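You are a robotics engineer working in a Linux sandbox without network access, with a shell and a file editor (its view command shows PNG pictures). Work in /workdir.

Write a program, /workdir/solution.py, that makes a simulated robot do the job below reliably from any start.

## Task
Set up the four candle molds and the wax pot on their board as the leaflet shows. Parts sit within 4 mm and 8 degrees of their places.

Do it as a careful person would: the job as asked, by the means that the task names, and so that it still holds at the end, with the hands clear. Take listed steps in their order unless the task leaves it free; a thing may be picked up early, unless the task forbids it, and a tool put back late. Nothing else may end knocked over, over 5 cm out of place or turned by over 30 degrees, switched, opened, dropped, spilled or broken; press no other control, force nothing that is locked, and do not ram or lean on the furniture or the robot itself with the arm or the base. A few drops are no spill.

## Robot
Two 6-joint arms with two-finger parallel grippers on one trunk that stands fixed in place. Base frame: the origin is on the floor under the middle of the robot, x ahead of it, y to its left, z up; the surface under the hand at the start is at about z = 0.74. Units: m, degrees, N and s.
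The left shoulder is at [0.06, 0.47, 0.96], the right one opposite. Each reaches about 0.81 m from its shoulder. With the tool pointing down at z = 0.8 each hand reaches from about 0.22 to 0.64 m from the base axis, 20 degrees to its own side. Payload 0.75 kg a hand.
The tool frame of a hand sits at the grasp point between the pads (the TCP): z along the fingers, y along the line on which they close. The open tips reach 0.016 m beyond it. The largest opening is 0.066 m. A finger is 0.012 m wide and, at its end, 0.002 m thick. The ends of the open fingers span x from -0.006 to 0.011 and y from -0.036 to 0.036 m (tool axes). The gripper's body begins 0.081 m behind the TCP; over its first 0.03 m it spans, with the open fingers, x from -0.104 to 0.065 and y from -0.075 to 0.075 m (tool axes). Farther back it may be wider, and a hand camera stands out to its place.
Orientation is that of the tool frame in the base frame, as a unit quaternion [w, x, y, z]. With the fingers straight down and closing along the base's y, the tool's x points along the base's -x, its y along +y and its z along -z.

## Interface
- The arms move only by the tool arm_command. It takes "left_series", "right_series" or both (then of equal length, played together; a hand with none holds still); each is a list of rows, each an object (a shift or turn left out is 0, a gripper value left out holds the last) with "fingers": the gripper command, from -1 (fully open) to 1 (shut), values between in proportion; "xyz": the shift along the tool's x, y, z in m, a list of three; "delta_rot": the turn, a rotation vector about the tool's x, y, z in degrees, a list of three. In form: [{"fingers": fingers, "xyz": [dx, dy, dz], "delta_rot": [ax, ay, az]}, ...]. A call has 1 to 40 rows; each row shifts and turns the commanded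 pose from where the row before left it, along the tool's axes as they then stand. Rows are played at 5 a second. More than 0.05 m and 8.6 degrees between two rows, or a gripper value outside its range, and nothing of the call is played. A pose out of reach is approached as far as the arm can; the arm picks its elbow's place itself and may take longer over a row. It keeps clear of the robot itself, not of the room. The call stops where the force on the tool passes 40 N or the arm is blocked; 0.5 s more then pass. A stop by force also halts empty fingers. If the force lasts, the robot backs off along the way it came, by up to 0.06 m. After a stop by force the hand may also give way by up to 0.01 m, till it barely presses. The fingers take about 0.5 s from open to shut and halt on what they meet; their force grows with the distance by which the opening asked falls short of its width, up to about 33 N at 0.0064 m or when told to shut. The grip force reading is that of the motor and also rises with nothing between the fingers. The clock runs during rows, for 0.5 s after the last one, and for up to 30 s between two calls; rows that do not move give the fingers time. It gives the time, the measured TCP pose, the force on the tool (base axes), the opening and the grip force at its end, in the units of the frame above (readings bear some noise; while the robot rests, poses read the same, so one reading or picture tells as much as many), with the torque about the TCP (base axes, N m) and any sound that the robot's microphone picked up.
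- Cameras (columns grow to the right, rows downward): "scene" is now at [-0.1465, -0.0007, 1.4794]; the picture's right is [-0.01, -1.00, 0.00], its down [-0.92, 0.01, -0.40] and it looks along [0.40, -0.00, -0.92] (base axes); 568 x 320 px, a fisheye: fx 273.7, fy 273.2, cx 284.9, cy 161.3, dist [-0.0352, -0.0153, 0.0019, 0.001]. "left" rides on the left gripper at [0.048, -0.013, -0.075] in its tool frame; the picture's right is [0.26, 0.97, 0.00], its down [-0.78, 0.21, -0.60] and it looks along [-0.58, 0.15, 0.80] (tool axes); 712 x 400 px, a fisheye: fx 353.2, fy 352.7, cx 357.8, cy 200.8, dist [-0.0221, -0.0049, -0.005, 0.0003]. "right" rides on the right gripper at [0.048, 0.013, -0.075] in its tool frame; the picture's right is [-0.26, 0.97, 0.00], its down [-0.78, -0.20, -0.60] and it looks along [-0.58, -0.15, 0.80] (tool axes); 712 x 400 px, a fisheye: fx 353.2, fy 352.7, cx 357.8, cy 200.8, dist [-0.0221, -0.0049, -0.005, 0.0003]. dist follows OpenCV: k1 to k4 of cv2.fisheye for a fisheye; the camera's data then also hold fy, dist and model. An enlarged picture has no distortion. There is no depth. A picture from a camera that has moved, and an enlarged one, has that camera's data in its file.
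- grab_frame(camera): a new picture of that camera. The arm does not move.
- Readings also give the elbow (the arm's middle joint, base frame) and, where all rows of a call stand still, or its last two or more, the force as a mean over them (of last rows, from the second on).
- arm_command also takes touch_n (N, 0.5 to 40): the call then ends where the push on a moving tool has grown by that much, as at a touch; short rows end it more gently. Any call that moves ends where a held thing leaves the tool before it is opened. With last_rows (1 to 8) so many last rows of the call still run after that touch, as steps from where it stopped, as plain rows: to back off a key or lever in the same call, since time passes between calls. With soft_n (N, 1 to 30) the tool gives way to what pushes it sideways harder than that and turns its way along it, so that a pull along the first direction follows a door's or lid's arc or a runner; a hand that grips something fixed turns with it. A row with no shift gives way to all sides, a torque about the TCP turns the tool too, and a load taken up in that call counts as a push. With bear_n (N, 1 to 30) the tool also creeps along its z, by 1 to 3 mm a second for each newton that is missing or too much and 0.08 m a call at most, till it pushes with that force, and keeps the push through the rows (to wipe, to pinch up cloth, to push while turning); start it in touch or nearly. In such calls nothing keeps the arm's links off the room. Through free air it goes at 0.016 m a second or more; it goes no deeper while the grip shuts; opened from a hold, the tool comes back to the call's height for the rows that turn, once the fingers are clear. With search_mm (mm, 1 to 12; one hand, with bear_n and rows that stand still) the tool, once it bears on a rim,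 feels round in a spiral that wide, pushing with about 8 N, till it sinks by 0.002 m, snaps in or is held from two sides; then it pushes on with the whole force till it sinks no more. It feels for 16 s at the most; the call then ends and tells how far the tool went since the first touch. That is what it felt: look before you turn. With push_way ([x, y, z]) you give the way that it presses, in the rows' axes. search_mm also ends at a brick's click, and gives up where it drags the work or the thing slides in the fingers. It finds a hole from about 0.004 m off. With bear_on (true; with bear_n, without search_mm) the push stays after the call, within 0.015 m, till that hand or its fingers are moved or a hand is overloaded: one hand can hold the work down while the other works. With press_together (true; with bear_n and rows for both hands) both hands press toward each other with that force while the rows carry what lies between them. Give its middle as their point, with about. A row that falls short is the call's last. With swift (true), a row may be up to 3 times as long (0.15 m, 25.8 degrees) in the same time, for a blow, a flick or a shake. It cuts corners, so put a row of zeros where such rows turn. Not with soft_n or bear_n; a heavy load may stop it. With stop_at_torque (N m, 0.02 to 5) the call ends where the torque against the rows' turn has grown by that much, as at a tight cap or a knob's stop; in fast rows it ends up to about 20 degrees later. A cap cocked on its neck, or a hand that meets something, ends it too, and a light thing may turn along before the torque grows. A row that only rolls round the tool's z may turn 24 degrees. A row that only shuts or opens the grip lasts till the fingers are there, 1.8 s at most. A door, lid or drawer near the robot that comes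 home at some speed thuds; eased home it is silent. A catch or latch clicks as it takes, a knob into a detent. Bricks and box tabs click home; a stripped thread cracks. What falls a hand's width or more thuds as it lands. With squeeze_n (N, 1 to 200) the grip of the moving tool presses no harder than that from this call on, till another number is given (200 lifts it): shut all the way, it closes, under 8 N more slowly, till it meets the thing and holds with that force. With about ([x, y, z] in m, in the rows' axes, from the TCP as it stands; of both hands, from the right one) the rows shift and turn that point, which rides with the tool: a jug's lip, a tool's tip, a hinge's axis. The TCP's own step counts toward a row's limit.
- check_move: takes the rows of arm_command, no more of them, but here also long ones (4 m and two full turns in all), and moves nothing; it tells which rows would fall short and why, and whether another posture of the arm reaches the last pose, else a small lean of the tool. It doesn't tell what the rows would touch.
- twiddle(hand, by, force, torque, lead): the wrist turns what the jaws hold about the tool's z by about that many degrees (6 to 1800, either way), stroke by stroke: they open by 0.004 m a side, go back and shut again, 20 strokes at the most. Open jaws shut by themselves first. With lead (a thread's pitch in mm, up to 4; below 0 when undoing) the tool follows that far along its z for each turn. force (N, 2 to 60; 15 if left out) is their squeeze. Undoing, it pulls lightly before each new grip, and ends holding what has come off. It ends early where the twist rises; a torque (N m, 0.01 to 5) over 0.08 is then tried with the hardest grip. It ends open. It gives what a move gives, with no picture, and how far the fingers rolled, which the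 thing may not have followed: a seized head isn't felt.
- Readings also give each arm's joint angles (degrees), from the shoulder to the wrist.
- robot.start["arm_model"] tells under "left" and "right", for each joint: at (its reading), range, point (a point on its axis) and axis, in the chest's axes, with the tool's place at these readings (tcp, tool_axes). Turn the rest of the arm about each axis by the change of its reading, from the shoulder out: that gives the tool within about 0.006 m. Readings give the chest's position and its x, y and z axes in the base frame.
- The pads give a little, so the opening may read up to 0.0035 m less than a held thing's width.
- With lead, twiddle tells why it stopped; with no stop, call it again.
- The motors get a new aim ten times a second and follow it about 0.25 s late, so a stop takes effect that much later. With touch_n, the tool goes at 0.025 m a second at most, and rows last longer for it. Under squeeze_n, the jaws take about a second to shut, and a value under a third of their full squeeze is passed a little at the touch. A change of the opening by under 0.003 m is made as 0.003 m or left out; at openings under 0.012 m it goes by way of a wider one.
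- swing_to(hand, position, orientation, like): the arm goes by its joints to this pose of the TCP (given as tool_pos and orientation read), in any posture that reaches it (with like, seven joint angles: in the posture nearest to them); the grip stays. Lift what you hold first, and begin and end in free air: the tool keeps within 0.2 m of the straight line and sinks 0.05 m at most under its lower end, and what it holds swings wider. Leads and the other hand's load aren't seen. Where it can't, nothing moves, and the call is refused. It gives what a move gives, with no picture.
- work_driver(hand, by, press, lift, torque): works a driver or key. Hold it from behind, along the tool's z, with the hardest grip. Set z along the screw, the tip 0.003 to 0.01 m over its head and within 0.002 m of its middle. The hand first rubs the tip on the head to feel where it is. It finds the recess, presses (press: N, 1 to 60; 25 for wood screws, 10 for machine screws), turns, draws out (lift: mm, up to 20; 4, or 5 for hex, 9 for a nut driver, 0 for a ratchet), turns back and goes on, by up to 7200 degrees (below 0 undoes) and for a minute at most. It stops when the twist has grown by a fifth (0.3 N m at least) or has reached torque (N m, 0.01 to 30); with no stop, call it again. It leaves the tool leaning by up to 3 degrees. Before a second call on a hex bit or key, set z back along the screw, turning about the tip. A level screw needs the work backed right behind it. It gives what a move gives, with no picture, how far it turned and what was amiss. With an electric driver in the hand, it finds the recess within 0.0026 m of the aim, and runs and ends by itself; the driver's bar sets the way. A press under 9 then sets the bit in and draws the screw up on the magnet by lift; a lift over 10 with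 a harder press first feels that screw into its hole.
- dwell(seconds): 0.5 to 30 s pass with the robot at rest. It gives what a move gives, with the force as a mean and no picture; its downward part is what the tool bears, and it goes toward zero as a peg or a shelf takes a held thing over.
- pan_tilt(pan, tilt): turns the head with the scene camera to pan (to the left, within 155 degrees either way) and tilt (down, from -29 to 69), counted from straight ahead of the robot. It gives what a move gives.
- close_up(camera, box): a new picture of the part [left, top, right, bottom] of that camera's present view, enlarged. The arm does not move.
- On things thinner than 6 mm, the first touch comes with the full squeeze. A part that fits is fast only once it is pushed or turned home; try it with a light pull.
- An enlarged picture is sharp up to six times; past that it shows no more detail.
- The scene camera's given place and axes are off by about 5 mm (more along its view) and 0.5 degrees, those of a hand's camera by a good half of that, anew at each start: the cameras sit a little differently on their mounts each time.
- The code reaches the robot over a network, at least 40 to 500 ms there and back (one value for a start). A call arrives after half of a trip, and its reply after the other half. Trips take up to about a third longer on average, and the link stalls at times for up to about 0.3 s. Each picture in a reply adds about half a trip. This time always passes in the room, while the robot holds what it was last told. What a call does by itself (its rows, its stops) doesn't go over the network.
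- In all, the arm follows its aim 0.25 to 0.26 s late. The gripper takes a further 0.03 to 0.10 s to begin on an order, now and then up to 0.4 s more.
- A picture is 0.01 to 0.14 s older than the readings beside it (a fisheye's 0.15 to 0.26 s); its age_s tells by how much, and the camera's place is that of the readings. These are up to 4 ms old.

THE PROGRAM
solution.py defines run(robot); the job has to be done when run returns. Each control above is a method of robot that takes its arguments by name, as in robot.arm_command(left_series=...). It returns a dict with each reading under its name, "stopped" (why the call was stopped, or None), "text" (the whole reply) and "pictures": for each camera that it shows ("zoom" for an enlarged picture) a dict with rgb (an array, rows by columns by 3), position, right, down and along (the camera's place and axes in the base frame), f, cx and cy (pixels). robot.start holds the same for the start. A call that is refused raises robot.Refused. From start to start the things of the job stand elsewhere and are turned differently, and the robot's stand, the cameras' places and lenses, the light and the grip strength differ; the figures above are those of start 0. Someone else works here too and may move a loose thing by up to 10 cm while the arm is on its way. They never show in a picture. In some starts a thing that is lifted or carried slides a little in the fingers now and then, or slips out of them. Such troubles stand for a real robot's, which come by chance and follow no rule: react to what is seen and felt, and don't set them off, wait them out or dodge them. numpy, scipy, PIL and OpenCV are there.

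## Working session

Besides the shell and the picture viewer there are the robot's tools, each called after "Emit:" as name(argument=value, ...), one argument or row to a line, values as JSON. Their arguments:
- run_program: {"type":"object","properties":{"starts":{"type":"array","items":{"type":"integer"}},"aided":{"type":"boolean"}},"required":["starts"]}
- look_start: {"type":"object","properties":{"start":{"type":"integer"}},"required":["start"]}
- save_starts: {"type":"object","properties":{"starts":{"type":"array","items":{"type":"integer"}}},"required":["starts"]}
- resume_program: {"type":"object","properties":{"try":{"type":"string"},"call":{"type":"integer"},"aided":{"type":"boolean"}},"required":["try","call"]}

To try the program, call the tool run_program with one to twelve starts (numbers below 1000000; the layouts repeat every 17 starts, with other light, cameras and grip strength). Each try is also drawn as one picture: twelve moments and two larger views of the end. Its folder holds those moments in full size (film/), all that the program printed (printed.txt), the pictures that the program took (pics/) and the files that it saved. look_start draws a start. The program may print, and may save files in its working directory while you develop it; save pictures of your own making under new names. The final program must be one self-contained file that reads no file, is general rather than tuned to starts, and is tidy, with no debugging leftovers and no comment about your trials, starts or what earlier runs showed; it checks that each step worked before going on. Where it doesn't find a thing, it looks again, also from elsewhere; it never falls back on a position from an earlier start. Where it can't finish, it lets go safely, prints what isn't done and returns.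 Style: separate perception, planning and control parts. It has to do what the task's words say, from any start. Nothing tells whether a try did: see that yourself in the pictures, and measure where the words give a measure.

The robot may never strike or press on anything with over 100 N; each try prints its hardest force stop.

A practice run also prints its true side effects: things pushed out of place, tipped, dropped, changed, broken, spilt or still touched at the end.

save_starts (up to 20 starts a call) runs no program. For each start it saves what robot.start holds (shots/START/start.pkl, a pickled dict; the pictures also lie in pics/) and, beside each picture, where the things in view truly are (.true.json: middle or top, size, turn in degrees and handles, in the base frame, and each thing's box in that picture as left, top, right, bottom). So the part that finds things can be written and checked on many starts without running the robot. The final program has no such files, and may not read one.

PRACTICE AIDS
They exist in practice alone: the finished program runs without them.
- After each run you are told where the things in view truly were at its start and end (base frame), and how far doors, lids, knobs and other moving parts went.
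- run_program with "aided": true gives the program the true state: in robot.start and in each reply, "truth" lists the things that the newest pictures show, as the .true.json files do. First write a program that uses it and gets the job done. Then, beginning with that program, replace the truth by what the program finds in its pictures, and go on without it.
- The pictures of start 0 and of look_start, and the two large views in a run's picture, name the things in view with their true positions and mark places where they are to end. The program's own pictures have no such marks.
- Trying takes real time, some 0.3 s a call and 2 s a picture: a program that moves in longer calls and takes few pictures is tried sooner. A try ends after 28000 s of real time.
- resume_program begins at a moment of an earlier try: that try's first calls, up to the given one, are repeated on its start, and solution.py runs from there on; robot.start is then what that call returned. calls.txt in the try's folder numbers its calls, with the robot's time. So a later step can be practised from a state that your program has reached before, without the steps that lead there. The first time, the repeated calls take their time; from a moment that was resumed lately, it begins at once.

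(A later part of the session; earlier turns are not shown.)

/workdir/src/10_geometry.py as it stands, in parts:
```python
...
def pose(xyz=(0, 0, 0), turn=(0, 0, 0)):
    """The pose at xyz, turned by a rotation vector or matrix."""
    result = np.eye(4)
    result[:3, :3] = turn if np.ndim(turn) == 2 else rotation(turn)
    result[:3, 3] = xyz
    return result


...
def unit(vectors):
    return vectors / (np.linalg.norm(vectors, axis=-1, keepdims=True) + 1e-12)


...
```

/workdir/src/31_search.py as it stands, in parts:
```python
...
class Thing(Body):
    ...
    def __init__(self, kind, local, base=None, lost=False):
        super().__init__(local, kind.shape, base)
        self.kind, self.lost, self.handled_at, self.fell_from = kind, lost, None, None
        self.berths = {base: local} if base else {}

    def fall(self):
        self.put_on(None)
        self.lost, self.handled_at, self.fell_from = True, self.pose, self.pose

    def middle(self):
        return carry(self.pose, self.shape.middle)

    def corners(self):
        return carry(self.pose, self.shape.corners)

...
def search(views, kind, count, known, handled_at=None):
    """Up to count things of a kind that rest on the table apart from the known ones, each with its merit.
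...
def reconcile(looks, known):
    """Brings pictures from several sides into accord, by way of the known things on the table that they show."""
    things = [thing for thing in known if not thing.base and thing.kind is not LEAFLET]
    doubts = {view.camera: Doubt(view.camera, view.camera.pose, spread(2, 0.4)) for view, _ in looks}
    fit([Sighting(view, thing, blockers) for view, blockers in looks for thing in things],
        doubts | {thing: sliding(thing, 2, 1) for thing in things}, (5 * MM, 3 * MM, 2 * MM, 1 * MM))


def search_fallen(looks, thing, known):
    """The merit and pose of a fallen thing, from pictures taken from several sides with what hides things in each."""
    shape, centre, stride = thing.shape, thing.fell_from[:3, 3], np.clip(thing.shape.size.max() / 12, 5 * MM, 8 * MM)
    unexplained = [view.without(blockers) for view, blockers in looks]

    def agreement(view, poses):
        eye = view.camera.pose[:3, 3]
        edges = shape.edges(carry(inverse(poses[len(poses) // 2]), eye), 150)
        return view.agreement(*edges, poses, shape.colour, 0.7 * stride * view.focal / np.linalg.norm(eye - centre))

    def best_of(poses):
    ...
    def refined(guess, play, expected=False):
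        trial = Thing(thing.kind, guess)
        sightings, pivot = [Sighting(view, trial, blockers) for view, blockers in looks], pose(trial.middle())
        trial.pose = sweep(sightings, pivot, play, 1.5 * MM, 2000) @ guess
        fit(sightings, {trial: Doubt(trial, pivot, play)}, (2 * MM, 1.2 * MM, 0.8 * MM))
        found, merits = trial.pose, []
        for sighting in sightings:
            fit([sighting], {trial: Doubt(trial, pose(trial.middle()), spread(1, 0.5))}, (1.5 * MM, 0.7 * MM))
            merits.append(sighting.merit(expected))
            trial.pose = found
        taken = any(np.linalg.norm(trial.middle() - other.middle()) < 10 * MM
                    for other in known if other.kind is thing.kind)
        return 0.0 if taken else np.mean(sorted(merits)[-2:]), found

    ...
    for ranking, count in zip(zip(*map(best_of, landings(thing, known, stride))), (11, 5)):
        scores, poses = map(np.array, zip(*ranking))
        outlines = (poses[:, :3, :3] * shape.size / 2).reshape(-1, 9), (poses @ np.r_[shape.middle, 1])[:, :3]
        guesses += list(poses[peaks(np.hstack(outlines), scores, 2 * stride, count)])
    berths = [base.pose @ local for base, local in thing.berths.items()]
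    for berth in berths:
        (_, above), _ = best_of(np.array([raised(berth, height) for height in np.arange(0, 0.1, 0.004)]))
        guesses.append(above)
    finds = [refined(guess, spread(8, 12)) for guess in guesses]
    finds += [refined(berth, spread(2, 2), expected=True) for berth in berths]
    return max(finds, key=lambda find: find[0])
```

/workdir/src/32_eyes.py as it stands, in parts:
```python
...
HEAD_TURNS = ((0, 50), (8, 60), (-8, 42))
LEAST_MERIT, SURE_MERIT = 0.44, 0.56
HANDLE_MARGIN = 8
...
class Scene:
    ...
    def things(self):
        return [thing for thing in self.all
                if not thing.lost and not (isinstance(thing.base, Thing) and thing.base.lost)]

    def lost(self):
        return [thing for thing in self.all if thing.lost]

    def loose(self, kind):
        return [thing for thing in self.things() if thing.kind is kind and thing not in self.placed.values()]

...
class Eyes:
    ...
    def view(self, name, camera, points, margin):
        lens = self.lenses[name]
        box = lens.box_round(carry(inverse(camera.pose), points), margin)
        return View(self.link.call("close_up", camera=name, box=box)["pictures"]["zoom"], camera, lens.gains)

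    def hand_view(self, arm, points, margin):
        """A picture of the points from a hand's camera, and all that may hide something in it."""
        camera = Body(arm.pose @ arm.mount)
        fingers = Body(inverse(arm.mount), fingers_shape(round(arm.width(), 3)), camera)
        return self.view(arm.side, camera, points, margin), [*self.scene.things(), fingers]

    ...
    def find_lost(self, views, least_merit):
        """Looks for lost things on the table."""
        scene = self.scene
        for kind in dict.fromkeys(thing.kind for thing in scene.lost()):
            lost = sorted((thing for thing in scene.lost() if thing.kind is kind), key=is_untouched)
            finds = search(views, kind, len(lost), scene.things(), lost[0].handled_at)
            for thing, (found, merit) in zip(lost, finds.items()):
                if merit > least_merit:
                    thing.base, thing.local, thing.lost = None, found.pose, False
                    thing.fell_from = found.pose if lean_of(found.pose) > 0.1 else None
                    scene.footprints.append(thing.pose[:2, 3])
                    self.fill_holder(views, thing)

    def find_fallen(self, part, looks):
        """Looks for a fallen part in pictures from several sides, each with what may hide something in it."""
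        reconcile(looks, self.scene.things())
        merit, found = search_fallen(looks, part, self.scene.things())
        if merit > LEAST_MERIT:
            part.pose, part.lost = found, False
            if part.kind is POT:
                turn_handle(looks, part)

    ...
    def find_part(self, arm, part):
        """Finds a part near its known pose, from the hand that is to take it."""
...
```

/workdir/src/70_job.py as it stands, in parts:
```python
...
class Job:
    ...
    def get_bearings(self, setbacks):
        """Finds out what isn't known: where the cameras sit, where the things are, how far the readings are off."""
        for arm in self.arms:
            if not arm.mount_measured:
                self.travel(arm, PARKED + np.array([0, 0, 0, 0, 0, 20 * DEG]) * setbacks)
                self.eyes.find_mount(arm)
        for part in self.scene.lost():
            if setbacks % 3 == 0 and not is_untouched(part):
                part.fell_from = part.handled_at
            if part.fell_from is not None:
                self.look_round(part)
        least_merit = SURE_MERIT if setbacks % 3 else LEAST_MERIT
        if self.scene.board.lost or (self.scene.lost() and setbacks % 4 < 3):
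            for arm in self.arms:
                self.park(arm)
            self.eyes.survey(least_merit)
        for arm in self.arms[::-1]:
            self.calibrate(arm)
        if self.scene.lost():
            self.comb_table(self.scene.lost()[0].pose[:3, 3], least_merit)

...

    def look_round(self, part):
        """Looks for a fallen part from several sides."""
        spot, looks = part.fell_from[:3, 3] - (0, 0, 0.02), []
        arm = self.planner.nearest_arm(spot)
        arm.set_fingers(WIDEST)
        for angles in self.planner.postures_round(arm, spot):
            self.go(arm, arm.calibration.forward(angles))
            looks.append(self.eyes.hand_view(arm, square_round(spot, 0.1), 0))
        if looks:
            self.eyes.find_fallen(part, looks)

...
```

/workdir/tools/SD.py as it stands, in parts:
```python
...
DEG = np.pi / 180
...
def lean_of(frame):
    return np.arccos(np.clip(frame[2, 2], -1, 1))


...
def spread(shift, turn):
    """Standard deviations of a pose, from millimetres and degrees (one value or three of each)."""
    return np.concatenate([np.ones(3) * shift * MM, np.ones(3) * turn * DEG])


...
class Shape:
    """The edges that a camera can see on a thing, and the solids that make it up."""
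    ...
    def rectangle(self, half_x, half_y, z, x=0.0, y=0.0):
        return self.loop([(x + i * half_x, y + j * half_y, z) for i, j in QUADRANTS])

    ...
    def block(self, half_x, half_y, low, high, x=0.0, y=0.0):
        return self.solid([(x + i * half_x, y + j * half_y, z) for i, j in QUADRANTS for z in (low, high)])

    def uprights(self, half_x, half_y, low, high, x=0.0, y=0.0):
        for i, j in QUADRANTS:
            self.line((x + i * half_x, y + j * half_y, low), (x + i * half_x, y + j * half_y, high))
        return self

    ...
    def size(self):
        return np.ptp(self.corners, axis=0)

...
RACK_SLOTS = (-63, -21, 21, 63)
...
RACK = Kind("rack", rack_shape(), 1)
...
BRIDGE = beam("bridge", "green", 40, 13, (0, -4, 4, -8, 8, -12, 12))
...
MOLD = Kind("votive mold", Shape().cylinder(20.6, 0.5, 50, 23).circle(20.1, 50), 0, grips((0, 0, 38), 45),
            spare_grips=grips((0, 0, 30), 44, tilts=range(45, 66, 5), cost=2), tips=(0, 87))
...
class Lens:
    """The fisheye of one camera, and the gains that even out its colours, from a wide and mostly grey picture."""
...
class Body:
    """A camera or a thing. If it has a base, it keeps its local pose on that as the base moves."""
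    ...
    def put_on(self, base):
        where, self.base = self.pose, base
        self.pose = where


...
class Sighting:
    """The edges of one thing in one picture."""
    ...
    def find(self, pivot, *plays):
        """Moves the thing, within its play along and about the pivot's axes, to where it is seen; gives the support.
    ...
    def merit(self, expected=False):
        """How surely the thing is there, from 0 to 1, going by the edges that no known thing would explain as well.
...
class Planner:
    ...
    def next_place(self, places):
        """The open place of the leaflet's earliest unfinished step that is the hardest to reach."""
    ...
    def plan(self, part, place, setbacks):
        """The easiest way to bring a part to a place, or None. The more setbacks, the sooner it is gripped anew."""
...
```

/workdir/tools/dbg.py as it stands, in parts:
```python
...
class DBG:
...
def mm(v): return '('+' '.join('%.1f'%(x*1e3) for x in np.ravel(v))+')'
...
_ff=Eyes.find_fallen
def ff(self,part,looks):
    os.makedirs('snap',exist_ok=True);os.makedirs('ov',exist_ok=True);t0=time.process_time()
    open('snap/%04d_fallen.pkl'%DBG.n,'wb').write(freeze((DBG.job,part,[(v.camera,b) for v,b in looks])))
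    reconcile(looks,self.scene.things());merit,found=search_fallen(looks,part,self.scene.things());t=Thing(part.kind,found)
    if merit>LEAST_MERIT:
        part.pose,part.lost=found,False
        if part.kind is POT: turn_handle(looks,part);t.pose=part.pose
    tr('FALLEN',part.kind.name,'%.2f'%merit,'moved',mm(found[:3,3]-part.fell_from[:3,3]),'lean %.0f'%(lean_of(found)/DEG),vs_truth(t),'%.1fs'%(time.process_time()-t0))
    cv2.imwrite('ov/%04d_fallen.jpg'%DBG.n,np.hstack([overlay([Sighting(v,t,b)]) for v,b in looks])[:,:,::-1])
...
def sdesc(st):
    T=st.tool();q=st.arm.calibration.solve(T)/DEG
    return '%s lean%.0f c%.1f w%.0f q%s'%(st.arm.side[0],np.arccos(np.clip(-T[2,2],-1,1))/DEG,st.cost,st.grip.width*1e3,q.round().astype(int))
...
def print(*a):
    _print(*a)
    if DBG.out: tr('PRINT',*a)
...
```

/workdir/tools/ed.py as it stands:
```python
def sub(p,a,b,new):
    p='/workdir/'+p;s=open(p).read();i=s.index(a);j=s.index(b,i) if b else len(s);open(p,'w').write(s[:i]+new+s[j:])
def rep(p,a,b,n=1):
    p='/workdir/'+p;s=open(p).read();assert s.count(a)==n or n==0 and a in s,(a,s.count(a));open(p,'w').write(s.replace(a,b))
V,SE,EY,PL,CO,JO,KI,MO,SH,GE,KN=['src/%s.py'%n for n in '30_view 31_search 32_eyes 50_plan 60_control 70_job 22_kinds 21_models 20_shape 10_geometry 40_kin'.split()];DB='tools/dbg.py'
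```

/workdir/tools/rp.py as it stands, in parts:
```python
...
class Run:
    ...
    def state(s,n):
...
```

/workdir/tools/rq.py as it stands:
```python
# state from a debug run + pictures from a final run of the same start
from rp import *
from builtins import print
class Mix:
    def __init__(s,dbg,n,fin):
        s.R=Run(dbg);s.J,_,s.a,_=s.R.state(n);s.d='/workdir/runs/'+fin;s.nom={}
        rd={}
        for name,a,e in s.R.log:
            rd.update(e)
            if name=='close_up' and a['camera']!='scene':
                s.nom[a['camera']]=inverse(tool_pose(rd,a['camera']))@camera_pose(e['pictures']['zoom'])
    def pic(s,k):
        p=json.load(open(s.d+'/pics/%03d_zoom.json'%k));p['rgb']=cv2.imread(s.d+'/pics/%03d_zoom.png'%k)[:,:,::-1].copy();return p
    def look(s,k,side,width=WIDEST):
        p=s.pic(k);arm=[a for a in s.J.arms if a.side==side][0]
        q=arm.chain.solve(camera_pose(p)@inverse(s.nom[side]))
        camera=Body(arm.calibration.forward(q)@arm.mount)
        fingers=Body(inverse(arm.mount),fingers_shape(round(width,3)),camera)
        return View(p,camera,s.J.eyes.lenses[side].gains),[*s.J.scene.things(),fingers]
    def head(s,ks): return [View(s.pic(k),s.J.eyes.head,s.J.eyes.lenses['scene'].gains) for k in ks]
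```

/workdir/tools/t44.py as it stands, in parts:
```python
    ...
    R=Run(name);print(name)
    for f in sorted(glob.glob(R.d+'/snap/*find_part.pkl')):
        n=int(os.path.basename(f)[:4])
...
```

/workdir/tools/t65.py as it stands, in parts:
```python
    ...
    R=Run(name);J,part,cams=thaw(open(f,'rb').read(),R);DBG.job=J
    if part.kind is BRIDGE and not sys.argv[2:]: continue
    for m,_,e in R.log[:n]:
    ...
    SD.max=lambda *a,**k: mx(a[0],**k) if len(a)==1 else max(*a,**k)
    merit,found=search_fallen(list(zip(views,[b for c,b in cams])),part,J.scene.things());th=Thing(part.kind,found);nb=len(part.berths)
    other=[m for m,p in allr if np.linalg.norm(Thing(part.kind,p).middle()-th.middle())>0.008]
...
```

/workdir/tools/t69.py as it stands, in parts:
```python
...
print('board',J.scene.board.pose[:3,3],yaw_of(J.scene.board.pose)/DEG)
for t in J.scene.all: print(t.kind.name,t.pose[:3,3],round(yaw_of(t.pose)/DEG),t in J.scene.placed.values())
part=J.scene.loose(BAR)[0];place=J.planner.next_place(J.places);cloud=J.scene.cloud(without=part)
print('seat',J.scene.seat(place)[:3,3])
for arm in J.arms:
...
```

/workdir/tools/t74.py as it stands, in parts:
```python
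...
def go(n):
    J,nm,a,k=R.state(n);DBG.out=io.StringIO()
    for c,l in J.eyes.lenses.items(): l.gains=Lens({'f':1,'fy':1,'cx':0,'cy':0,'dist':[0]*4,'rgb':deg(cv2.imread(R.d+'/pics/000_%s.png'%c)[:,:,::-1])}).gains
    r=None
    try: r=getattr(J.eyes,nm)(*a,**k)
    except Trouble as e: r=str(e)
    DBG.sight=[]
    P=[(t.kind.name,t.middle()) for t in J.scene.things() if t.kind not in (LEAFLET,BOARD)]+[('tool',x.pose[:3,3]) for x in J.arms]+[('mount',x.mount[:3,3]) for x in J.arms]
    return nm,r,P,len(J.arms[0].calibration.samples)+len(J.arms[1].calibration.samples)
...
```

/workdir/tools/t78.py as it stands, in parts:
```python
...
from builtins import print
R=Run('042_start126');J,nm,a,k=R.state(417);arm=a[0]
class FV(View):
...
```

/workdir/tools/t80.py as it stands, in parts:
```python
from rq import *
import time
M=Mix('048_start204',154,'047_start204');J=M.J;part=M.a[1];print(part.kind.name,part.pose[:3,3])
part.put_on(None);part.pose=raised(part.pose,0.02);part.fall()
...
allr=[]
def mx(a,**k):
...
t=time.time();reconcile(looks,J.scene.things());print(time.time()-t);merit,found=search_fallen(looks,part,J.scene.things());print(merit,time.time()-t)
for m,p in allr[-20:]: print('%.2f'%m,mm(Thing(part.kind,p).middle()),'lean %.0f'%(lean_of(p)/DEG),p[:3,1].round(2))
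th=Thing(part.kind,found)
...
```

View /workdir/view/a.png

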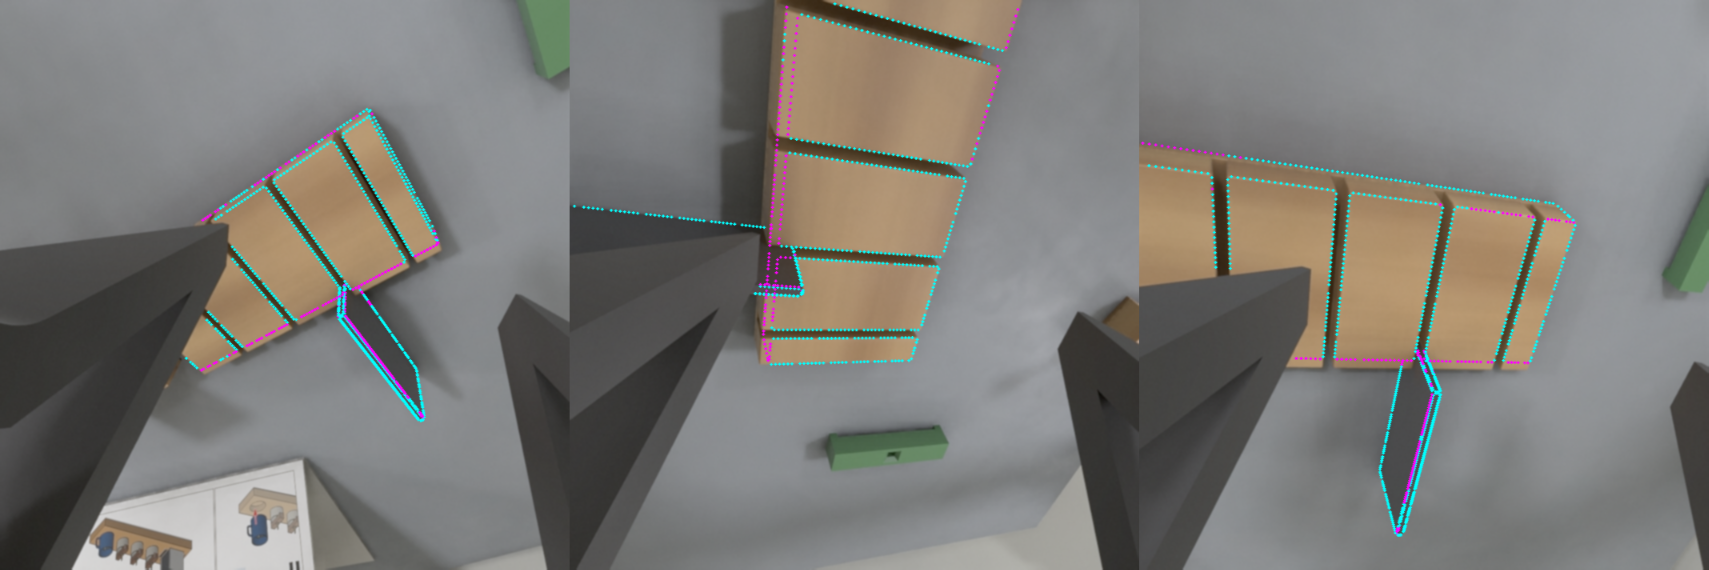

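```bash
cd /workdir/tools; export OMP_NUM_THREADS=1 OPENBLAS_NUM_THREADS=1; cat > t82.py <<'E'
from rq import *
def rs(h):
    shape, ends = Shape("wood", 2.0), [-99] + [y + side * 2.5 for y in RACK_SLOTS for side in (-1, 1)] + [81]
    for low, high in zip(ends[::2], ends[1::2]):
        shape.rectangle(h, (high - low) / 2, 23, 0, (high + low) / 2)
    return shape.rectangle(h, 90, 0, 0, -9).uprights(h, 90, 0, 23, 0, -9).block(h, 90, 0, 22.5, 0, -9)
H=(36.5,37.5,38.5,39.5,40.5);SH=[rs(h) for h in H];DBG.out=None
for name in ('048_start204','048_start210','042_start118','042_start119','042_start121','042_start125','042_start126','043_start130','043_start133','043_start134'):
    R=Run(name)
    for f in sorted(glob.glob(R.d+'/snap/*find_part.pkl'))[2:5]:
        n=int(os.path.basename(f)[:4]);J,_,a,k=R.state(n);DBG.out=open('/dev/null','w');arm,part=a
        if not isinstance(part.base,Thing) or part.base.kind is not RACK: continue
        rack=part.base;v,b=J.eyes.hand_view(arm,part.corners(),10);p0=rack.pose;out=[]
        for sh in SH:
            t=Body(p0,sh);s=Sighting(v,t,[x for x in b if x is not rack]);out.append('%.2f'%s.find(p0,spread((5,5,3),(.5,.5,2))))
        print(name,n,out,len(s.points))
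E
python3 t82.py
```

```text
048_start204 87 ['0.68', '0.70', '0.69', '0.70', '0.82'] 345
048_start204 114 ['0.70', '0.72', '0.69', '0.71', '0.77'] 409
048_start204 154 ['0.76', '0.76', '0.72', '0.77', '0.84'] 421
048_start210 98 ['0.86', '0.81', '0.78', '0.86', '0.85'] 393
048_start210 125 ['0.86', '0.86', '0.79', '0.85', '0.86'] 401
048_start210 161 ['0.85', '0.87', '0.86', '0.95', '0.87'] 421
042_start118 117 ['0.73', '0.72', '0.71', '0.73', '0.83'] 335
042_start118 143 ['0.73', '0.75', '0.73', '0.74', '0.79'] 421
042_start119 89 ['0.75', '0.76', '0.75', '0.75', '0.83'] 372
042_start119 115 ['0.77', '0.78', '0.77', '0.76', '0.77'] 420
042_start119 148 ['0.77', '0.79', '0.78', '0.82', '0.88'] 420
042_start121 83 ['0.76', '0.74', '0.73', '0.74', '0.82'] 331
042_start121 109 ['0.79', '0.80', '0.79', '0.78', '0.79'] 420
042_start121 145 ['0.83', '0.84', '0.80', '0.84', '0.86'] 421
042_start125 86 ['0.79', '0.79', '0.74', '0.77', '0.78'] 345
042_start125 115 ['0.79', '0.83', '0.77', '0.79', '0.78'] 410
042_start125 149 ['0.83', '0.83', '0.72', '0.83', '0.84'] 421
042_start126 108 ['0.81', '0.82', '0.79', '0.84', '0.80'] 306
042_start126 140 ['0.81', '0.85', '0.80', '0.84', '0.81'] 418
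043_start133 87 ['0.75', '0.74', '0.68', '0.78', '0.80'] 335
043_start133 113 ['0.70', '0.72', '0.70', '0.70', '0.77'] 412
043_start133 156 ['0.82', '0.82', '0.76', '0.83', '0.84'] 420
043_start134 89 ['0.82', '0.82', '0.76', '0.82', '0.81'] 369
043_start134 114 ['0.80', '0.82', '0.75', '0.81', '0.80'] 407
043_start134 151 ['0.77', '0.78', '0.78', '0.80', '0.88'] 421
```

```bash
cd /workdir/tools; export OMP_NUM_THREADS=1 OPENBLAS_NUM_THREADS=1; python3 - <<'E'
s=open('t82.py').read()
s=s.replace("H=(36.5,37.5,38.5,39.5,40.5)","H=(37.5,39.5,39.75,40,40.25,40.5,41)").replace("[2:5]","[3:5]")
open('t82.py','w').write(s)
E
python3 t82.py
```

```text
048_start204 114 ['0.72', '0.71', '0.84', '0.84', '0.77', '0.77', '0.65'] 415
048_start204 154 ['0.76', '0.77', '0.90', '0.88', '0.85', '0.84', '0.72'] 420
048_start210 125 ['0.86', '0.85', '0.96', '0.97', '0.86', '0.86', '0.86'] 405
048_start210 161 ['0.87', '0.95', '1.00', '0.98', '0.87', '0.87', '0.75'] 420
042_start118 117 ['0.72', '0.73', '0.87', '0.85', '0.83', '0.83', '0.71'] 342
042_start118 143 ['0.75', '0.74', '0.83', '0.84', '0.80', '0.79', '0.71'] 420
042_start119 115 ['0.78', '0.76', '0.86', '0.88', '0.79', '0.77', '0.71'] 421
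042_start119 148 ['0.79', '0.82', '0.92', '0.92', '0.88', '0.88', '0.75'] 421
042_start121 109 ['0.80', '0.78', '0.88', '0.90', '0.79', '0.79', '0.79'] 420
042_start121 145 ['0.84', '0.84', '0.96', '0.96', '0.87', '0.86', '0.75'] 420
042_start125 115 ['0.83', '0.79', '0.91', '0.91', '0.79', '0.78', '0.60'] 415
042_start125 149 ['0.83', '0.83', '0.94', '0.94', '0.84', '0.84', '0.85'] 420
042_start126 140 ['0.85', '0.84', '0.90', '0.96', '0.89', '0.81', '0.84'] 419
043_start133 113 ['0.72', '0.70', '0.82', '0.83', '0.78', '0.77', '0.66'] 411
043_start133 156 ['0.82', '0.83', '0.94', '0.95', '0.84', '0.84', '0.72'] 421
043_start134 114 ['0.82', '0.81', '0.93', '0.92', '0.81', '0.80', '0.81'] 412
043_start134 151 ['0.78', '0.80', '0.92', '0.94', '0.88', '0.88', '0.75'] 420
```

```bash
cd /workdir/tools; export OMP_NUM_THREADS=1 OPENBLAS_NUM_THREADS=1; cat ../src/10_geometry.py | sed -n 1,60p; python3 - <<'E'
from ed import *
rep(MO,"37.5","40",4)
rep(SE,"def search_fallen(looks",'''def broadside(view, shape, poses):
    """How much a match counts at each of the poses: less where the thing is seen edge-on and any one line matches."""
    sight = unit(((view.camera.pose[:3, 3] - poses[:, :3, 3])[:, None] @ poses[:, :3, :3])[:, 0] - shape.middle)
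    return np.minimum(1, 0.4 + 2.2 * np.abs(sight) @ (shape.size.min() / shape.size))


def search_fallen(looks''')
rep(SE,"        return view.agreement(*edges, poses, shape.colour, 0.7 * stride * view.focal / np.linalg.norm(eye - centre))\n",
"        blur = 0.7 * stride * view.focal / np.linalg.norm(eye - centre)\n        return view.agreement(*edges, poses, shape.colour, blur) * broadside(view, shape, poses)\n")
rep(SE,"            merits.append(sighting.merit(expected))\n","            merits.append(sighting.merit(expected) * max(expected, *broadside(sighting.view, shape, found[None])))\n")
rep('tools/t65.py',"merit,found=search_fallen(list(zip(views,[b for c,b in cams])),part,J.scene.things())","looks=list(zip(views,[b for c,b in cams]));reconcile(looks,J.scene.things());merit,found=search_fallen(looks,part,J.scene.things())")
rep('tools/t65.py',"    if part.kind is BRIDGE and","    for t in J.scene.all:\n        if t.kind is RACK: t.shape=RACK.shape\n    if part.kind is BRIDGE and")
E
python3 t80.py
```

```text
# ======================================================================================================================
# Geometry
# ======================================================================================================================


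def rotation(vector):
    return cv2.Rodrigues(np.array(vector, float))[0]


def rotation_with(axes):
    """The rotation that comes nearest to having the given axes."""
    return Rotation.from_matrix(np.transpose(axes)).as_matrix()


def pose(xyz=(0, 0, 0), turn=(0, 0, 0)):
    """The pose at xyz, turned by a rotation vector or matrix."""
    result = np.eye(4)
    result[:3, :3] = turn if np.ndim(turn) == 2 else rotation(turn)
    result[:3, 3] = xyz
    return result


def upright(x, y, z, yaw=0.0):
    return pose((x, y, z), (0, 0, yaw))


def inverse(frame):
    return np.linalg.inv(frame)


def carry(frame, points):
    return np.asarray(points) @ frame[:3, :3].T + frame[:3, 3]


def shifted(frame, xyz):
    """The pose moved along the base's axes."""
    return pose(xyz) @ frame


def raised(frame, height):
    return shifted(frame, (0, 0, height))


def nudged(frame, step):
    """The pose moved by a shift and a rotation vector in its own axes."""
    return frame @ pose(step[:3], step[3:])


def step_between(start, end):
    """The step that nudges start into end."""
    change = inverse(start) @ end
    return np.concatenate([change[:3, 3], Rotation.from_matrix(change[:3, :3]).as_rotvec()])


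def apart(first, second):
    """Distance and angle between two poses."""
    step = step_between(first, second)
    return np.linalg.norm(step[:3]), np.linalg.norm(step[3:])


narrow panel [0.5  0.38 0.74]
0.4146852493286133
0.4639281707719286 22.136170148849487
0.46 (593.9 385.3 765.7) lean 100 [-0.06  1.    0.01]
0.18 (579.7 383.5 772.6) lean 102 [-0.09  0.84  0.54]
0.33 (595.5 396.1 758.6) lean 93 [0.05 0.35 0.93]
0.15 (544.2 336.5 775.0) lean 63 [-0.68 -0.33 -0.65]
0.45 (596.5 384.9 766.7) lean 93 [-0.01  1.    0.  ]
0.38 (605.7 394.5 768.5) lean 93 [0.02 0.91 0.41]
0.37 (596.2 351.7 752.5) lean 93 [ 0.05 -0.44  0.89]
0.34 (602.0 411.4 755.9) lean 82 [-0.06  0.67  0.74]
0.36 (583.5 396.4 770.7) lean 93 [0.02 0.87 0.5 ]
0.31 (595.4 361.3 770.7) lean 96 [ 0.08 -0.54  0.84]
0.20 (598.9 391.7 761.5) lean 69 [-0.28  0.75  0.6 ]
0.19 (583.4 390.7 774.9) lean 98 [-0.06  0.67  0.74]
0.10 (587.3 397.8 783.1) lean 44 [-0.68  0.22  0.69]
0.08 (494.9 342.4 800.0) lean 73 [-0.97 -0.07  0.21]
0.26 (594.4 393.2 752.3) lean 99 [0.16 0.5  0.85]
0.15 (594.5 400.2 765.5) lean 79 [-0.19  0.17  0.97]
0.06 (501.6 375.7 799.3) lean 20 [-0.23  0.93  0.3 ]
0.06 (504.5 384.0 791.2) lean 1 [-0.03  1.    0.01]
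```

```bash
cd /workdir/tools; export OMP_NUM_THREADS=1 OPENBLAS_NUM_THREADS=1; python3 - <<'E'
from ed import *
rep(SE,'''    finds = [refined(guess, spread(8, 12)) for guess in guesses]
''','''    finds = sorted((refined(guess, spread(8, 12)) for guess in guesses), key=lambda find: -find[0])
    finds += [refined(guess, spread(16, 8)) for _, guess in finds[:4]]
''')
rep('tools/t80.py',"allr[-20:]","allr[-22:]")
E
python3 t80.py
```

```text
narrow panel [0.5  0.38 0.74]
0.5988039970397949
0.6478672186925982 30.576668739318848
0.46 (593.9 385.3 765.7) lean 100 [-0.06  1.    0.01]
0.45 (596.5 384.9 766.7) lean 93 [-0.01  1.    0.  ]
0.38 (605.7 394.5 768.5) lean 93 [0.02 0.91 0.41]
0.37 (596.2 351.7 752.5) lean 93 [ 0.05 -0.44  0.89]
0.36 (583.5 396.4 770.7) lean 93 [0.02 0.87 0.5 ]
0.34 (602.0 411.4 755.9) lean 82 [-0.06  0.67  0.74]
0.33 (595.5 396.1 758.6) lean 93 [0.05 0.35 0.93]
0.31 (595.4 361.3 770.7) lean 96 [ 0.08 -0.54  0.84]
0.26 (594.4 393.2 752.3) lean 99 [0.16 0.5  0.85]
0.20 (598.9 391.7 761.5) lean 69 [-0.28  0.75  0.6 ]
0.19 (583.4 390.7 774.9) lean 98 [-0.06  0.67  0.74]
0.18 (579.7 383.5 772.6) lean 102 [-0.09  0.84  0.54]
0.15 (544.2 336.5 775.0) lean 63 [-0.68 -0.33 -0.65]
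0.15 (594.5 400.2 765.5) lean 79 [-0.19  0.17  0.97]
0.10 (587.3 397.8 783.1) lean 44 [-0.68  0.22  0.69]
0.08 (494.9 342.4 800.0) lean 73 [-0.97 -0.07  0.21]
0.06 (501.6 375.7 799.3) lean 20 [-0.23  0.93  0.3 ]
0.65 (583.5 384.8 767.3) lean 93 [-0.01  1.    0.  ]
0.65 (583.5 384.8 767.3) lean 93 [-0.01  1.    0.  ]
0.38 (605.7 394.5 768.4) lean 93 [0.02 0.91 0.41]
0.37 (596.5 350.9 754.4) lean 93 [ 0.05 -0.36  0.93]
0.06 (504.5 384.0 791.2) lean 1 [-0.03  1.    0.01]
```

```bash
cd /workdir/tools; export OMP_NUM_THREADS=1 OPENBLAS_NUM_THREADS=1; (python3 t65.py 032_start34,032_start68,036_start110,042_start116 88 218 407 519 61 172 219 245 107 354 463 > /tmp/a.txt 2>&1 &) ; sleep 3; python3 t65.py 044_start171,045_start173,045_start155,045_start136,045_start139 90 86 105 178 206 102 176 388 360 399 228 > /tmp/b.txt 2>&1; cat /tmp/a.txt /tmp/b.txt
```

```text
Traceback (most recent call last):
  File "/workdir/tools/t65.py", line 14, in <module>
    views=[View(R.reply(i)['pictures']['zoom'],c,J.eyes.lenses['left' if c.pose[1,3]>0 else 'right'].gains) for i,(c,b) in zip(idx,cams)];t=time.time()
                                                 ^^^^^^^^^^^^^^^^^^^^^^^^^^^^^^^^^^^^^^^^^^^^^^^^^^^^^^^^^
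AttributeError: 'Lens' object has no attribute 'gains'
044_start171 90 wide panel 0.81 2nd 0.50 berths [0.09, 0.11] lean 100 ERR (0.3 -0.0 0.3) yaw -0.4 tilt 99.7/100 36s
045_start136 360 wax pot 0.63 2nd 0.62 berths [] lean 57  41s
045_start136 399 wax pot 0.64 2nd 0.62 berths [0.05] lean 27  52s
045_start139 228 wick bar 0.56 2nd 0.37 berths [] lean 80 ERR (-0.3 1.8 0.8) yaw 0.8 tilt 79.7/0 106s
045_start155 102 wide panel 0.77 2nd 0.32 berths [0.77] lean 0 ERR (-0.2 -1.0 -0.5) yaw -0.2 tilt 0.3/0 46s
045_start155 176 narrow panel 0.79 2nd 0.41 berths [0.79] lean 3 ERR (-0.1 0.3 0.5) yaw -0.2 tilt 2.5/3 35s
045_start155 388 long wick pin 0.84 2nd 0.41 berths [0.84] lean 2 ERR (0.3 0.5 -0.6) yaw 0.0 tilt 2.1/2 17s
045_start173 86 wide panel 0.67 2nd 0.34 berths [0.02, 0.62] lean 5 ERR (-1.0 -0.4 -0.7) yaw -0.2 tilt 5.2/5 47s
045_start173 105 wide panel 0.69 2nd 0.36 berths [0.0, 0.08] lean 30 ERR (0.2 0.5 0.2) yaw -0.1 tilt 29.8/30 42s
045_start173 178 narrow panel 0.55 2nd 0.33 berths [0.06, 0.03] lean 90 ERR (0.2 0.7 -0.6) yaw -0.5 tilt 90.0/90 45s
045_start173 206 narrow panel 0.55 2nd 0.32 berths [0.06, 0.03] lean 90 ERR (0.2 0.7 -0.6) yaw -0.5 tilt 89.9/90 69s
```

```bash
cd /workdir/tools; export OMP_NUM_THREADS=1 OPENBLAS_NUM_THREADS=1; python3 - <<'E'
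from ed import *
rep('tools/t65.py',"    idx=[i","    for c,l in J.eyes.lenses.items():\n        if not hasattr(l,'gains'): l.gains=Lens({'f':1,'fy':1,'cx':0,'cy':0,'dist':[0]*4,'rgb':cv2.imread(R.d+'/pics/000_%s.png'%c)[:,:,::-1]}).gains\n    idx=[i")
E
(python3 t65.py 032_start34,032_start68,036_start110,042_start116 88 218 407 519 61 172 219 245 107 354 463 > /tmp/a.txt 2>&1 &) ; sleep 3
cat > t83.py <<'E'
from rq import *
import time
M=Mix('048_start204',154,'047_start204');J=M.J;part=M.a[1]
for t in J.scene.all:
    if not hasattr(t,'handled_at'): t.handled_at=None
part.put_on(None);part.fall();part.lost=False
place=J.planner.next_place(J.places);p0=part.pose
for dx,ang in ((0.033,93),(-0.033,-93),(0.02,45),(0.025,70)):
  for y in (0,0.042,-0.084):
    P=pose(p0[:3,3]+(dx,y,0.024 if abs(ang)>80 else 0.017),(0,ang*DEG,0))@pose(turn=p0[:3,:3]);part.pose=P
    t=time.time();plan=J.planner.plan(part,place,1)
    print(dx,ang,y,mm(part.middle()),plan and (sdesc(plan.take),[(sdesc(a),sdesc(b)) for a,b in plan.meetings],sdesc(plan.put)),'%.0fs'%(time.time()-t),flush=True)
E
python3 t83.py; cat /tmp/a.txt
```

```text
0.033 93 0 (585.0 383.6 764.9) ('l lean17 c1.1 w4 q[ 11  37  89 -10  38  21]', [('l lean106 c0.0 w4 q[ 25  48  95  96 104  27]', 'r lean37 c0.0 w4 q[ 64  32  68 -11  45  -3]'), ('r lean69 c0.0 w4 q[25 35 86 71 87 34]', 'l lean41 c0.0 w4 q[ 73  34  65 -39  58  39]')], 'l lean5 c0.0 w4 q[29 40 71  1 75 38]') 5s
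0.033 93 0.042 (585.0 425.6 764.9) ('l lean17 c1.3 w4 q[ 6 36 91 -7 37 14]', [('l lean106 c0.0 w4 q[ 25  48  95  96 104  27]', 'r lean37 c0.0 w4 q[ 64  32  68 -11  45  -3]'), ('r lean69 c0.0 w4 q[25 35 86 71 87 34]', 'l lean41 c0.0 w4 q[ 73  34  65 -39  58  39]')], 'l lean5 c0.0 w4 q[29 40 71  1 75 38]') 1s
0.033 93 -0.084 (585.0 299.6 764.9) ('l lean3 c0.0 w4 q[18 54 54 -3 75 23]', [('l lean51 c0.0 w4 q[ 52  36  72  49  42 120]', 'r lean109 c0.0 w4 q[ 24  44 118 123 101  20]'), ('r lean19 c0.0 w4 q[59 24 78  4 58 12]', 'l lean81 c0.0 w4 q[33 51 69 74 97 68]')], 'l lean10 c0.2 w4 q[ 33  31  86 -10  56  47]') 2s
-0.033 -93 0 (419.1 383.6 764.8) ('l lean17 c0.5 w4 q[11 33 99  2 66 13]', [('l lean52 c0.0 w4 q[ 52  37  71  50  42 -25]', 'r lean96 c0.0 w4 q[  19   42   99   95   97 -111]'), ('r lean69 c0.0 w4 q[25 35 86 71 87 34]', 'l lean41 c0.0 w4 q[ 73  34  65 -39  58  39]')], 'l lean5 c0.0 w4 q[29 40 71  1 75 38]') 1s
-0.033 -93 0.042 (419.1 425.6 764.8) ('l lean17 c0.5 w4 q[  5  32 100   1  66   8]', [('l lean52 c0.0 w4 q[ 52  37  71  50  42 -25]', 'r lean96 c0.0 w4 q[  19   42   99   95   97 -111]'), ('r lean69 c0.0 w4 q[25 35 86 71 87 34]', 'l lean41 c0.0 w4 q[ 73  34  65 -39  58  39]')], 'l lean5 c0.0 w4 q[29 40 71  1 75 38]') 1s
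-0.033 -93 -0.084 (419.1 299.6 764.8) ('l lean17 c0.5 w4 q[21 36 92  5 68 22]', [('l lean52 c0.0 w4 q[ 52  37  71  50  42 -25]', 'r lean96 c0.0 w4 q[  19   42   99   95   97 -111]'), ('r lean69 c0.0 w4 q[25 35 86 71 87 34]', 'l lean41 c0.0 w4 q[ 73  34  65 -39  58  39]')], 'l lean5 c0.0 w4 q[29 40 71  1 75 38]') 2s
0.02 45 0 (557.4 383.6 795.8) ('l lean10 c0.2 w4 q[ 9 53 48 -1 89 15]', [], 'l lean35 c15.0 w4 q[ 41  25 105 -51  34  88]') 7s
0.02 45 0.042 (557.4 425.6 795.8) ('l lean15 c2.4 w4 q[ 5 58 39 -2 98 10]', [], 'l lean30 c9.2 w4 q[ 39  25 102 -39  36  76]') 0s
0.02 45 -0.084 (557.4 299.6 795.8) ('l lean10 c3.2 w4 q[  17   58   39    0   93 -157]', [], 'l lean35 c10.8 w4 q[ 41  25 107 -52  34 -90]') 0s
0.025 70 0 (574.1 383.6 777.6) ('l lean10 c0.2 w4 q[ 9 56 48 -2 87 14]', [('l lean62 c0.0 w4 q[ 37  30  90  76  48 -47]', 'r lean98 c0.0 w4 q[ 28  54  77 104  91  93]'), ('r lean51 c0.0 w4 q[35 43 58 56 75 59]', 'l lean37 c0.0 w4 q[ 63  22  84 -34  51  31]')], 'l lean10 c0.2 w4 q[28 43 65  3 81 37]') 4s
0.025 70 0.042 (574.1 425.6 777.6) ('l lean10 c0.2 w4 q[ 5 54 51 -3 86 10]', [('l lean62 c0.0 w4 q[ 37  30  90  76  48 -47]', 'r lean98 c0.0 w4 q[ 28  54  77 104  91  93]'), ('r lean51 c0.0 w4 q[35 43 58 56 75 59]', 'l lean37 c0.0 w4 q[ 63  22  84 -34  51  31]')], 'l lean10 c0.2 w4 q[28 43 65  3 81 37]') 1s
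0.025 70 -0.084 (574.1 299.6 777.6) ('l lean5 c0.1 w4 q[18 56 47 -2 83 23]', [('l lean65 c0.0 w4 q[ 38  29  95  86  44 -55]', 'r lean98 c0.0 w4 q[ 28  54  77 104  91  93]'), ('r lean51 c0.0 w4 q[35 43 58 56 75 59]', 'l lean37 c0.0 w4 q[ 63  22  84 -34  51  31]')], 'l lean10 c0.2 w4 q[28 43 65  3 81 37]') 2s
032_start34 61 floor seal 0.77 2nd 0.00 berths [0.77] lean 0 ERR (-0.3 -1.5 -0.0) yaw 0.9 tilt 0.4/0 31s
```

```bash
cd /workdir/tools; export OMP_NUM_THREADS=1 OPENBLAS_NUM_THREADS=1; grep -n "fill votive" ../runs/048_start210/trace.txt; ls ../runs/048_start210/snap | grep find_part | tr '\n' ' '; grep -h merits ../runs/048_start2*/trace.txt
```

```text
253: 283  629.8 fill votive mold (74.0 0.0 8.0)
271: 308  689.4 fill votive mold (6.0 0.0 8.0)
282: 322  725.8 fill votive mold (6.0 0.0 8.0)
300: 346  778.9 fill votive mold (-62.0 0.0 8.0)
311: 363  829.3 fill votive mold (-62.0 0.0 8.0)
0041_find_part.pkl 0072_find_part.pkl 0098_find_part.pkl 0125_find_part.pkl 0161_find_part.pkl 0201_find_part.pkl 0223_find_part.pkl 0251_find_part.pkl 0287_find_part.pkl 0310_find_part.pkl 0326_find_part.pkl 0349_find_part.pkl 0366_find_part.pkl 0398_find_part.pkl 0434_find_part.pkl 0460_find_part.pkl 0486_find_part.pkl 0507_find_part.pkl 0539_find_part.pkl 0557_find_part.pkl 0586_find_part.pkl 0602_find_part.pkl 0636_find_part.pkl   11   17.1    merits board [('0.83', '(501.5 38.1)', 0)]
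  11   17.1    merits rack [('0.55', '(503.2 361.7)', 0)]
  11   17.1    merits pin block [('0.81', '(292.9 434.3)', 0)]
  11   17.1    merits wax pot [('0.75', '(393.4 -497.7)', 0)]
  11   17.1    merits floor seal [('0.81', '(367.3 110.7)', 0)]
  11   17.1    merits collar [('0.64', '(290.7 214.4)', 0)]
  11   17.1    merits bridge [('0.68', '(450.9 528.6)', 0)]
  11   17.1    merits short wick pin [('0.81', '(285.5 -158.0)', 0), ('0.79', '(361.1 -115.4)', 0), ('0.78', '(371.2 12.1)', 0)]
  11   17.1    merits wick bar [('0.76', '(313.9 -234.4)', 0), ('0.76', '(266.3 -4.0)', 0), ('0.74', '(419.4 -415.1)', 0)]
  11   17.1    merits votive mold [('0.75', '(379.6 -294.8)', 0), ('0.74', '(485.2 -225.9)', 0), ('0.68', '(522.8 -330.2)', 0)]
 199  466.3    merits collar [('0.65', '(310.6 131.8)', 0)]
  11   15.6    merits board [('0.87', '(540.7 101.6)', 0)]
  11   15.6    merits rack [('0.58', '(595.9 447.5)', 0)]
  11   15.6    merits pin block [('0.80', '(477.5 395.9)', 0)]
  11   15.6    merits wax pot [('0.74', '(441.1 -317.0)', 0)]
  11   15.6    merits floor seal [('0.82', '(376.8 125.4)', 0)]
  11   15.6    merits collar [('0.65', '(387.3 431.7)', 0)]
  11   15.6    merits bridge [('0.74', '(401.0 586.2)', 0)]
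  11   15.6    merits short wick pin [('0.80', '(414.0 -63.9)', 0), ('0.76', '(652.3 109.9)', 0), ('0.75', '(441.5 142.1)', 0)]
  11   15.6    merits wick bar [('0.76', '(637.9 -204.9)', 0), ('0.73', '(592.8 -243.9)', 0), ('0.73', '(504.8 -173.7)', 0)]
  11   15.6    merits votive mold [('0.68', '(652.5 -297.3)', 0), ('0.66', '(519.4 -402.0)', 0), ('0.64', '(367.1 -195.2)', 0)]
```

```bash
cd /workdir/tools; export OMP_NUM_THREADS=1 OPENBLAS_NUM_THREADS=1; cat > t84.py <<'E'
from rq import *
import time
M=Mix('048_start210',287,'047_start210');J=M.J
part=min(J.scene.loose(MOLD),key=lambda t:np.linalg.norm(t.pose[:2,3]-(0.518,-0.402)));part.fall();print(part.pose[:3,3])
for name,views in (('scan373',[M.look(373,'right')[0]]),('survey',M.head([391,392,393]))):
    t=time.time();print(name);r=SD.search(views,MOLD,3,J.scene.things(),part.handled_at);print(time.time()-t)
for ks in ((349,351,355),(365,368,371)):
    looks=[M.look(k,'right') for k in ks];reconcile(looks,J.scene.things());m,p=search_fallen(looks,part,J.scene.things());print(ks,m,p[:3,3],lean_of(p)/DEG)
rack=[t for t in J.scene.all if t.kind is RACK][0];rack.lost=True
SD.search(M.head([11,12,13]),RACK,1,[J.scene.board],None)
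E
python3 t84.py; cat /tmp/a.txt
```

```text
[ 0.52 -0.4   0.74]
scan373
 286  643.3    merits votive mold [('0.43', '(623.9 -401.2)', 87), ('0.40', '(659.0 -598.9)', 87), ('0.33', '(447.8 -426.0)', 0)]
2.2768616676330566
survey
 286  643.3    merits votive mold [('0.60', '(421.7 -420.4)', 0), ('0.48', '(479.3 -467.5)', 87), ('0.41', '(465.3 -544.6)', 86)]
5.012488842010498
(349, 351, 355) 0.818576693534473 [ 0.52 -0.4   0.74] 0.5008322726664157
(365, 368, 371) 0.4263375461065617 [ 0.49 -0.35  0.74] 76.03822110810486
 286  643.3    merits rack [('0.62', '(598.8 447.7)', 0)]
032_start34 61 floor seal 0.77 2nd 0.00 berths [0.77] lean 0 ERR (-0.3 -1.5 -0.0) yaw 0.9 tilt 0.4/0 31s
032_start34 88 wide panel 0.63 2nd 0.46 berths [0.04, 0.29] lean 90 ERR (-0.3 -0.5 0.5) yaw 24.9 tilt 90.0/90 57s
```

```bash
cd /workdir/tools; export OMP_NUM_THREADS=1 OPENBLAS_NUM_THREADS=1; python3 - <<'E'
from ed import *
rep(EY,"LEAST_MERIT, SURE_MERIT = 0.44, 0.56","LEAST_MERIT, SURE_MERIT = 0.44, 0.54")
rep(EY,"def find_fallen(self, part, looks):","def find_fallen(self, part, looks, least_merit):")
rep(EY,"        if merit > LEAST_MERIT:\n            part.pose","        if merit > least_merit:\n            part.pose")
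rep(JO,"def look_round(self, part):","def look_round(self, part, least_merit):")
rep(JO,"self.eyes.find_fallen(part, looks)","self.eyes.find_fallen(part, looks, least_merit)")
rep(JO,"""                self.look_round(part)
        least_merit = SURE_MERIT if setbacks % 3 else LEAST_MERIT
""","""                self.look_round(part, least_merit)
""")
rep(JO,"""        for part in self.scene.lost():
            if setbacks % 3 == 0""","""        least_merit = SURE_MERIT if setbacks % 3 else LEAST_MERIT
        for part in self.scene.lost():
            if setbacks % 3 == 0""")
rep(DB,"def ff(self,part,looks):","def ff(self,part,looks,least):")
rep(DB,"    if merit>LEAST_MERIT:","    if merit>least:")
E
sed -n 78,135p ../src/70_job.py; sleep 240; cat /tmp/a.txt
```

```text
        self.free_hands()
        for arm in self.arms:
            if arm.load:
                self.travel(arm, climb(arm, arm.angles(), CLEAR_HEIGHT)[-1])
                seen = self.eyes.find_load(arm)
                arm.grip = Grip(inverse(arm.load.local), arm.grip.width, arm.grip.opening, 0)
                if not seen:
                    self.put_down(arm)

    def get_bearings(self, setbacks):
        """Finds out what isn't known: where the cameras sit, where the things are, how far the readings are off."""
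        for arm in self.arms:
            if not arm.mount_measured:
                self.travel(arm, PARKED + np.array([0, 0, 0, 0, 0, 20 * DEG]) * setbacks)
                self.eyes.find_mount(arm)
        least_merit = SURE_MERIT if setbacks % 3 else LEAST_MERIT
        for part in self.scene.lost():
            if setbacks % 3 == 0 and not is_untouched(part):
                part.fell_from = part.handled_at
            if part.fell_from is not None:
                self.look_round(part, least_merit)
        if self.scene.board.lost or (self.scene.lost() and setbacks % 4 < 3):
            for arm in self.arms:
                self.park(arm)
            self.eyes.survey(least_merit)
        for arm in self.arms[::-1]:
            self.calibrate(arm)
        if self.scene.lost():
            self.comb_table(self.scene.lost()[0].pose[:3, 3], least_merit)

    def calibrate(self, arm):
        tried = []
        while len(arm.calibration.samples) < 5:
            if len(tried) == 10:
                self.scene.board.lost = True
                raise Trouble(f"the {arm.side} camera doesn't find the board")
            tried.append(self.planner.calibration_posture(arm, tried))
            self.go(arm, arm.calibration.forward(tried[-1]))
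            self.eyes.calibrate(arm)

    def look_round(self, part, least_merit):
        """Looks for a fallen part from several sides."""
        spot, looks = part.fell_from[:3, 3] - (0, 0, 0.02), []
        arm = self.planner.nearest_arm(spot)
        arm.set_fingers(WIDEST)
        for angles in self.planner.postures_round(arm, spot):
            self.go(arm, arm.calibration.forward(angles))
            looks.append(self.eyes.hand_view(arm, square_round(spot, 0.1), 0))
        if looks:
            self.eyes.find_fallen(part, looks, least_merit)

    def comb_table(self, last_seen, least_merit):
        """Looks for lost things from the hands, outward from where one was last seen."""
        for spot in sorted(SCAN_SPOTS, key=lambda spot: np.linalg.norm(spot - last_seen)):
            arm = self.planner.nearest_arm(spot)
            if self.scene.lost() and not arm.load and self.look_at(arm, spot, 0.26):
                self.eyes.scan(arm, spot, least_merit)

032_start34 61 floor seal 0.77 2nd 0.00 berths [0.77] lean 0 ERR (-0.3 -1.5 -0.0) yaw 0.9 tilt 0.4/0 31s
032_start34 88 wide panel 0.63 2nd 0.46 berths [0.04, 0.29] lean 90 ERR (-0.3 -0.5 0.5) yaw 24.9 tilt 90.0/90 57s
032_start34 218 narrow panel 0.87 2nd 0.32 berths [0.06, 0.87] lean 0 ERR (0.3 -0.7 0.2) yaw -0.1 tilt 0.3/0 48s
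032_start34 407 long wick pin 0.66 2nd 0.31 berths [0.06, 0.28] lean 7 ERR (0.3 -1.5 -0.2) yaw 0.0 tilt 6.6/7 22s
032_start34 519 long wick pin 0.47 2nd 0.42 berths [0.0, 0.27] lean 89  20s
032_start68 61 votive mold 0.79 2nd 0.41 berths [] lean 87 ERR (-1.1 1.3 -0.7) yaw 0.0 tilt 87.1/88 23s
032_start68 88 votive mold 0.90 2nd 0.39 berths [0.9] lean 0 ERR (-0.3 0.1 0.2) yaw 0.0 tilt 0.3/0 33s
032_start68 172 short wick pin 0.75 2nd 0.39 berths [] lean 100 ERR (0.5 2.3 -1.4) yaw 0.0 tilt 99.8/99 31s
Traceback (most recent call last):
  File "/workdir/tools/t65.py", line 7, in <module>
    R=Run(name);J,part,cams=thaw(open(f,'rb').read(),R);DBG.job=J
                            ~~~~^^^^^^^^^^^^^^^^^^^^^^^
  File "/workdir/tools/SD.py", line 2411, in thaw
    u=_U(io.BytesIO(b)); u.robot=robot; u.places=leaflet_steps(); return u.load()
                                                                         ~~~~~~^^
  File "/workdir/tools/SD.py", line 2396, in persistent_load
    return {'R':lambda:s.robot,'X':lambda:s.robot.Refused,'N':lambda:None,'K':lambda:g[p[1]],'S':lambda:g[p[1]].shape,'G':lambda:(g[p[1]].grips+g[p[1]].spare_grips)[p[2]],'P':lambda:s.places[p[1]]}[p[0]]()
           ~~~~~~~~~~~~~~~~~~~~~~~~~~~~~~~~~~~~~~~~~~~~~~~~~~~~~~~~~~~~~~~~~~~~~~~~~~~~~~~~~~~~~~~~~~~~~~~~~~~~~~~~~~~~~~~~~~~~~~~~~~~~~~~~~~~~~~~~~~~~~~~~~~~~~~~~~~~~~~~~~~~~~~~~~~~~~~~~~~~~~~~~~~~~~~~~^^
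  File "/workdir/tools/SD.py", line 2396, in <lambda>
    return {'R':lambda:s.robot,'X':lambda:s.robot.Refused,'N':lambda:None,'K':lambda:g[p[1]],'S':lambda:g[p[1]].shape,'G':lambda:(g[p[1]].grips+g[p[1]].spare_grips)[p[2]],'P':lambda:s.places[p[1]]}[p[0]]()
                                                                                                                                 ~~~~~~~~~~~~~~~~~~~~~~~~~~~~~~~~~~~^^^^^^
IndexError: list index out of range
```

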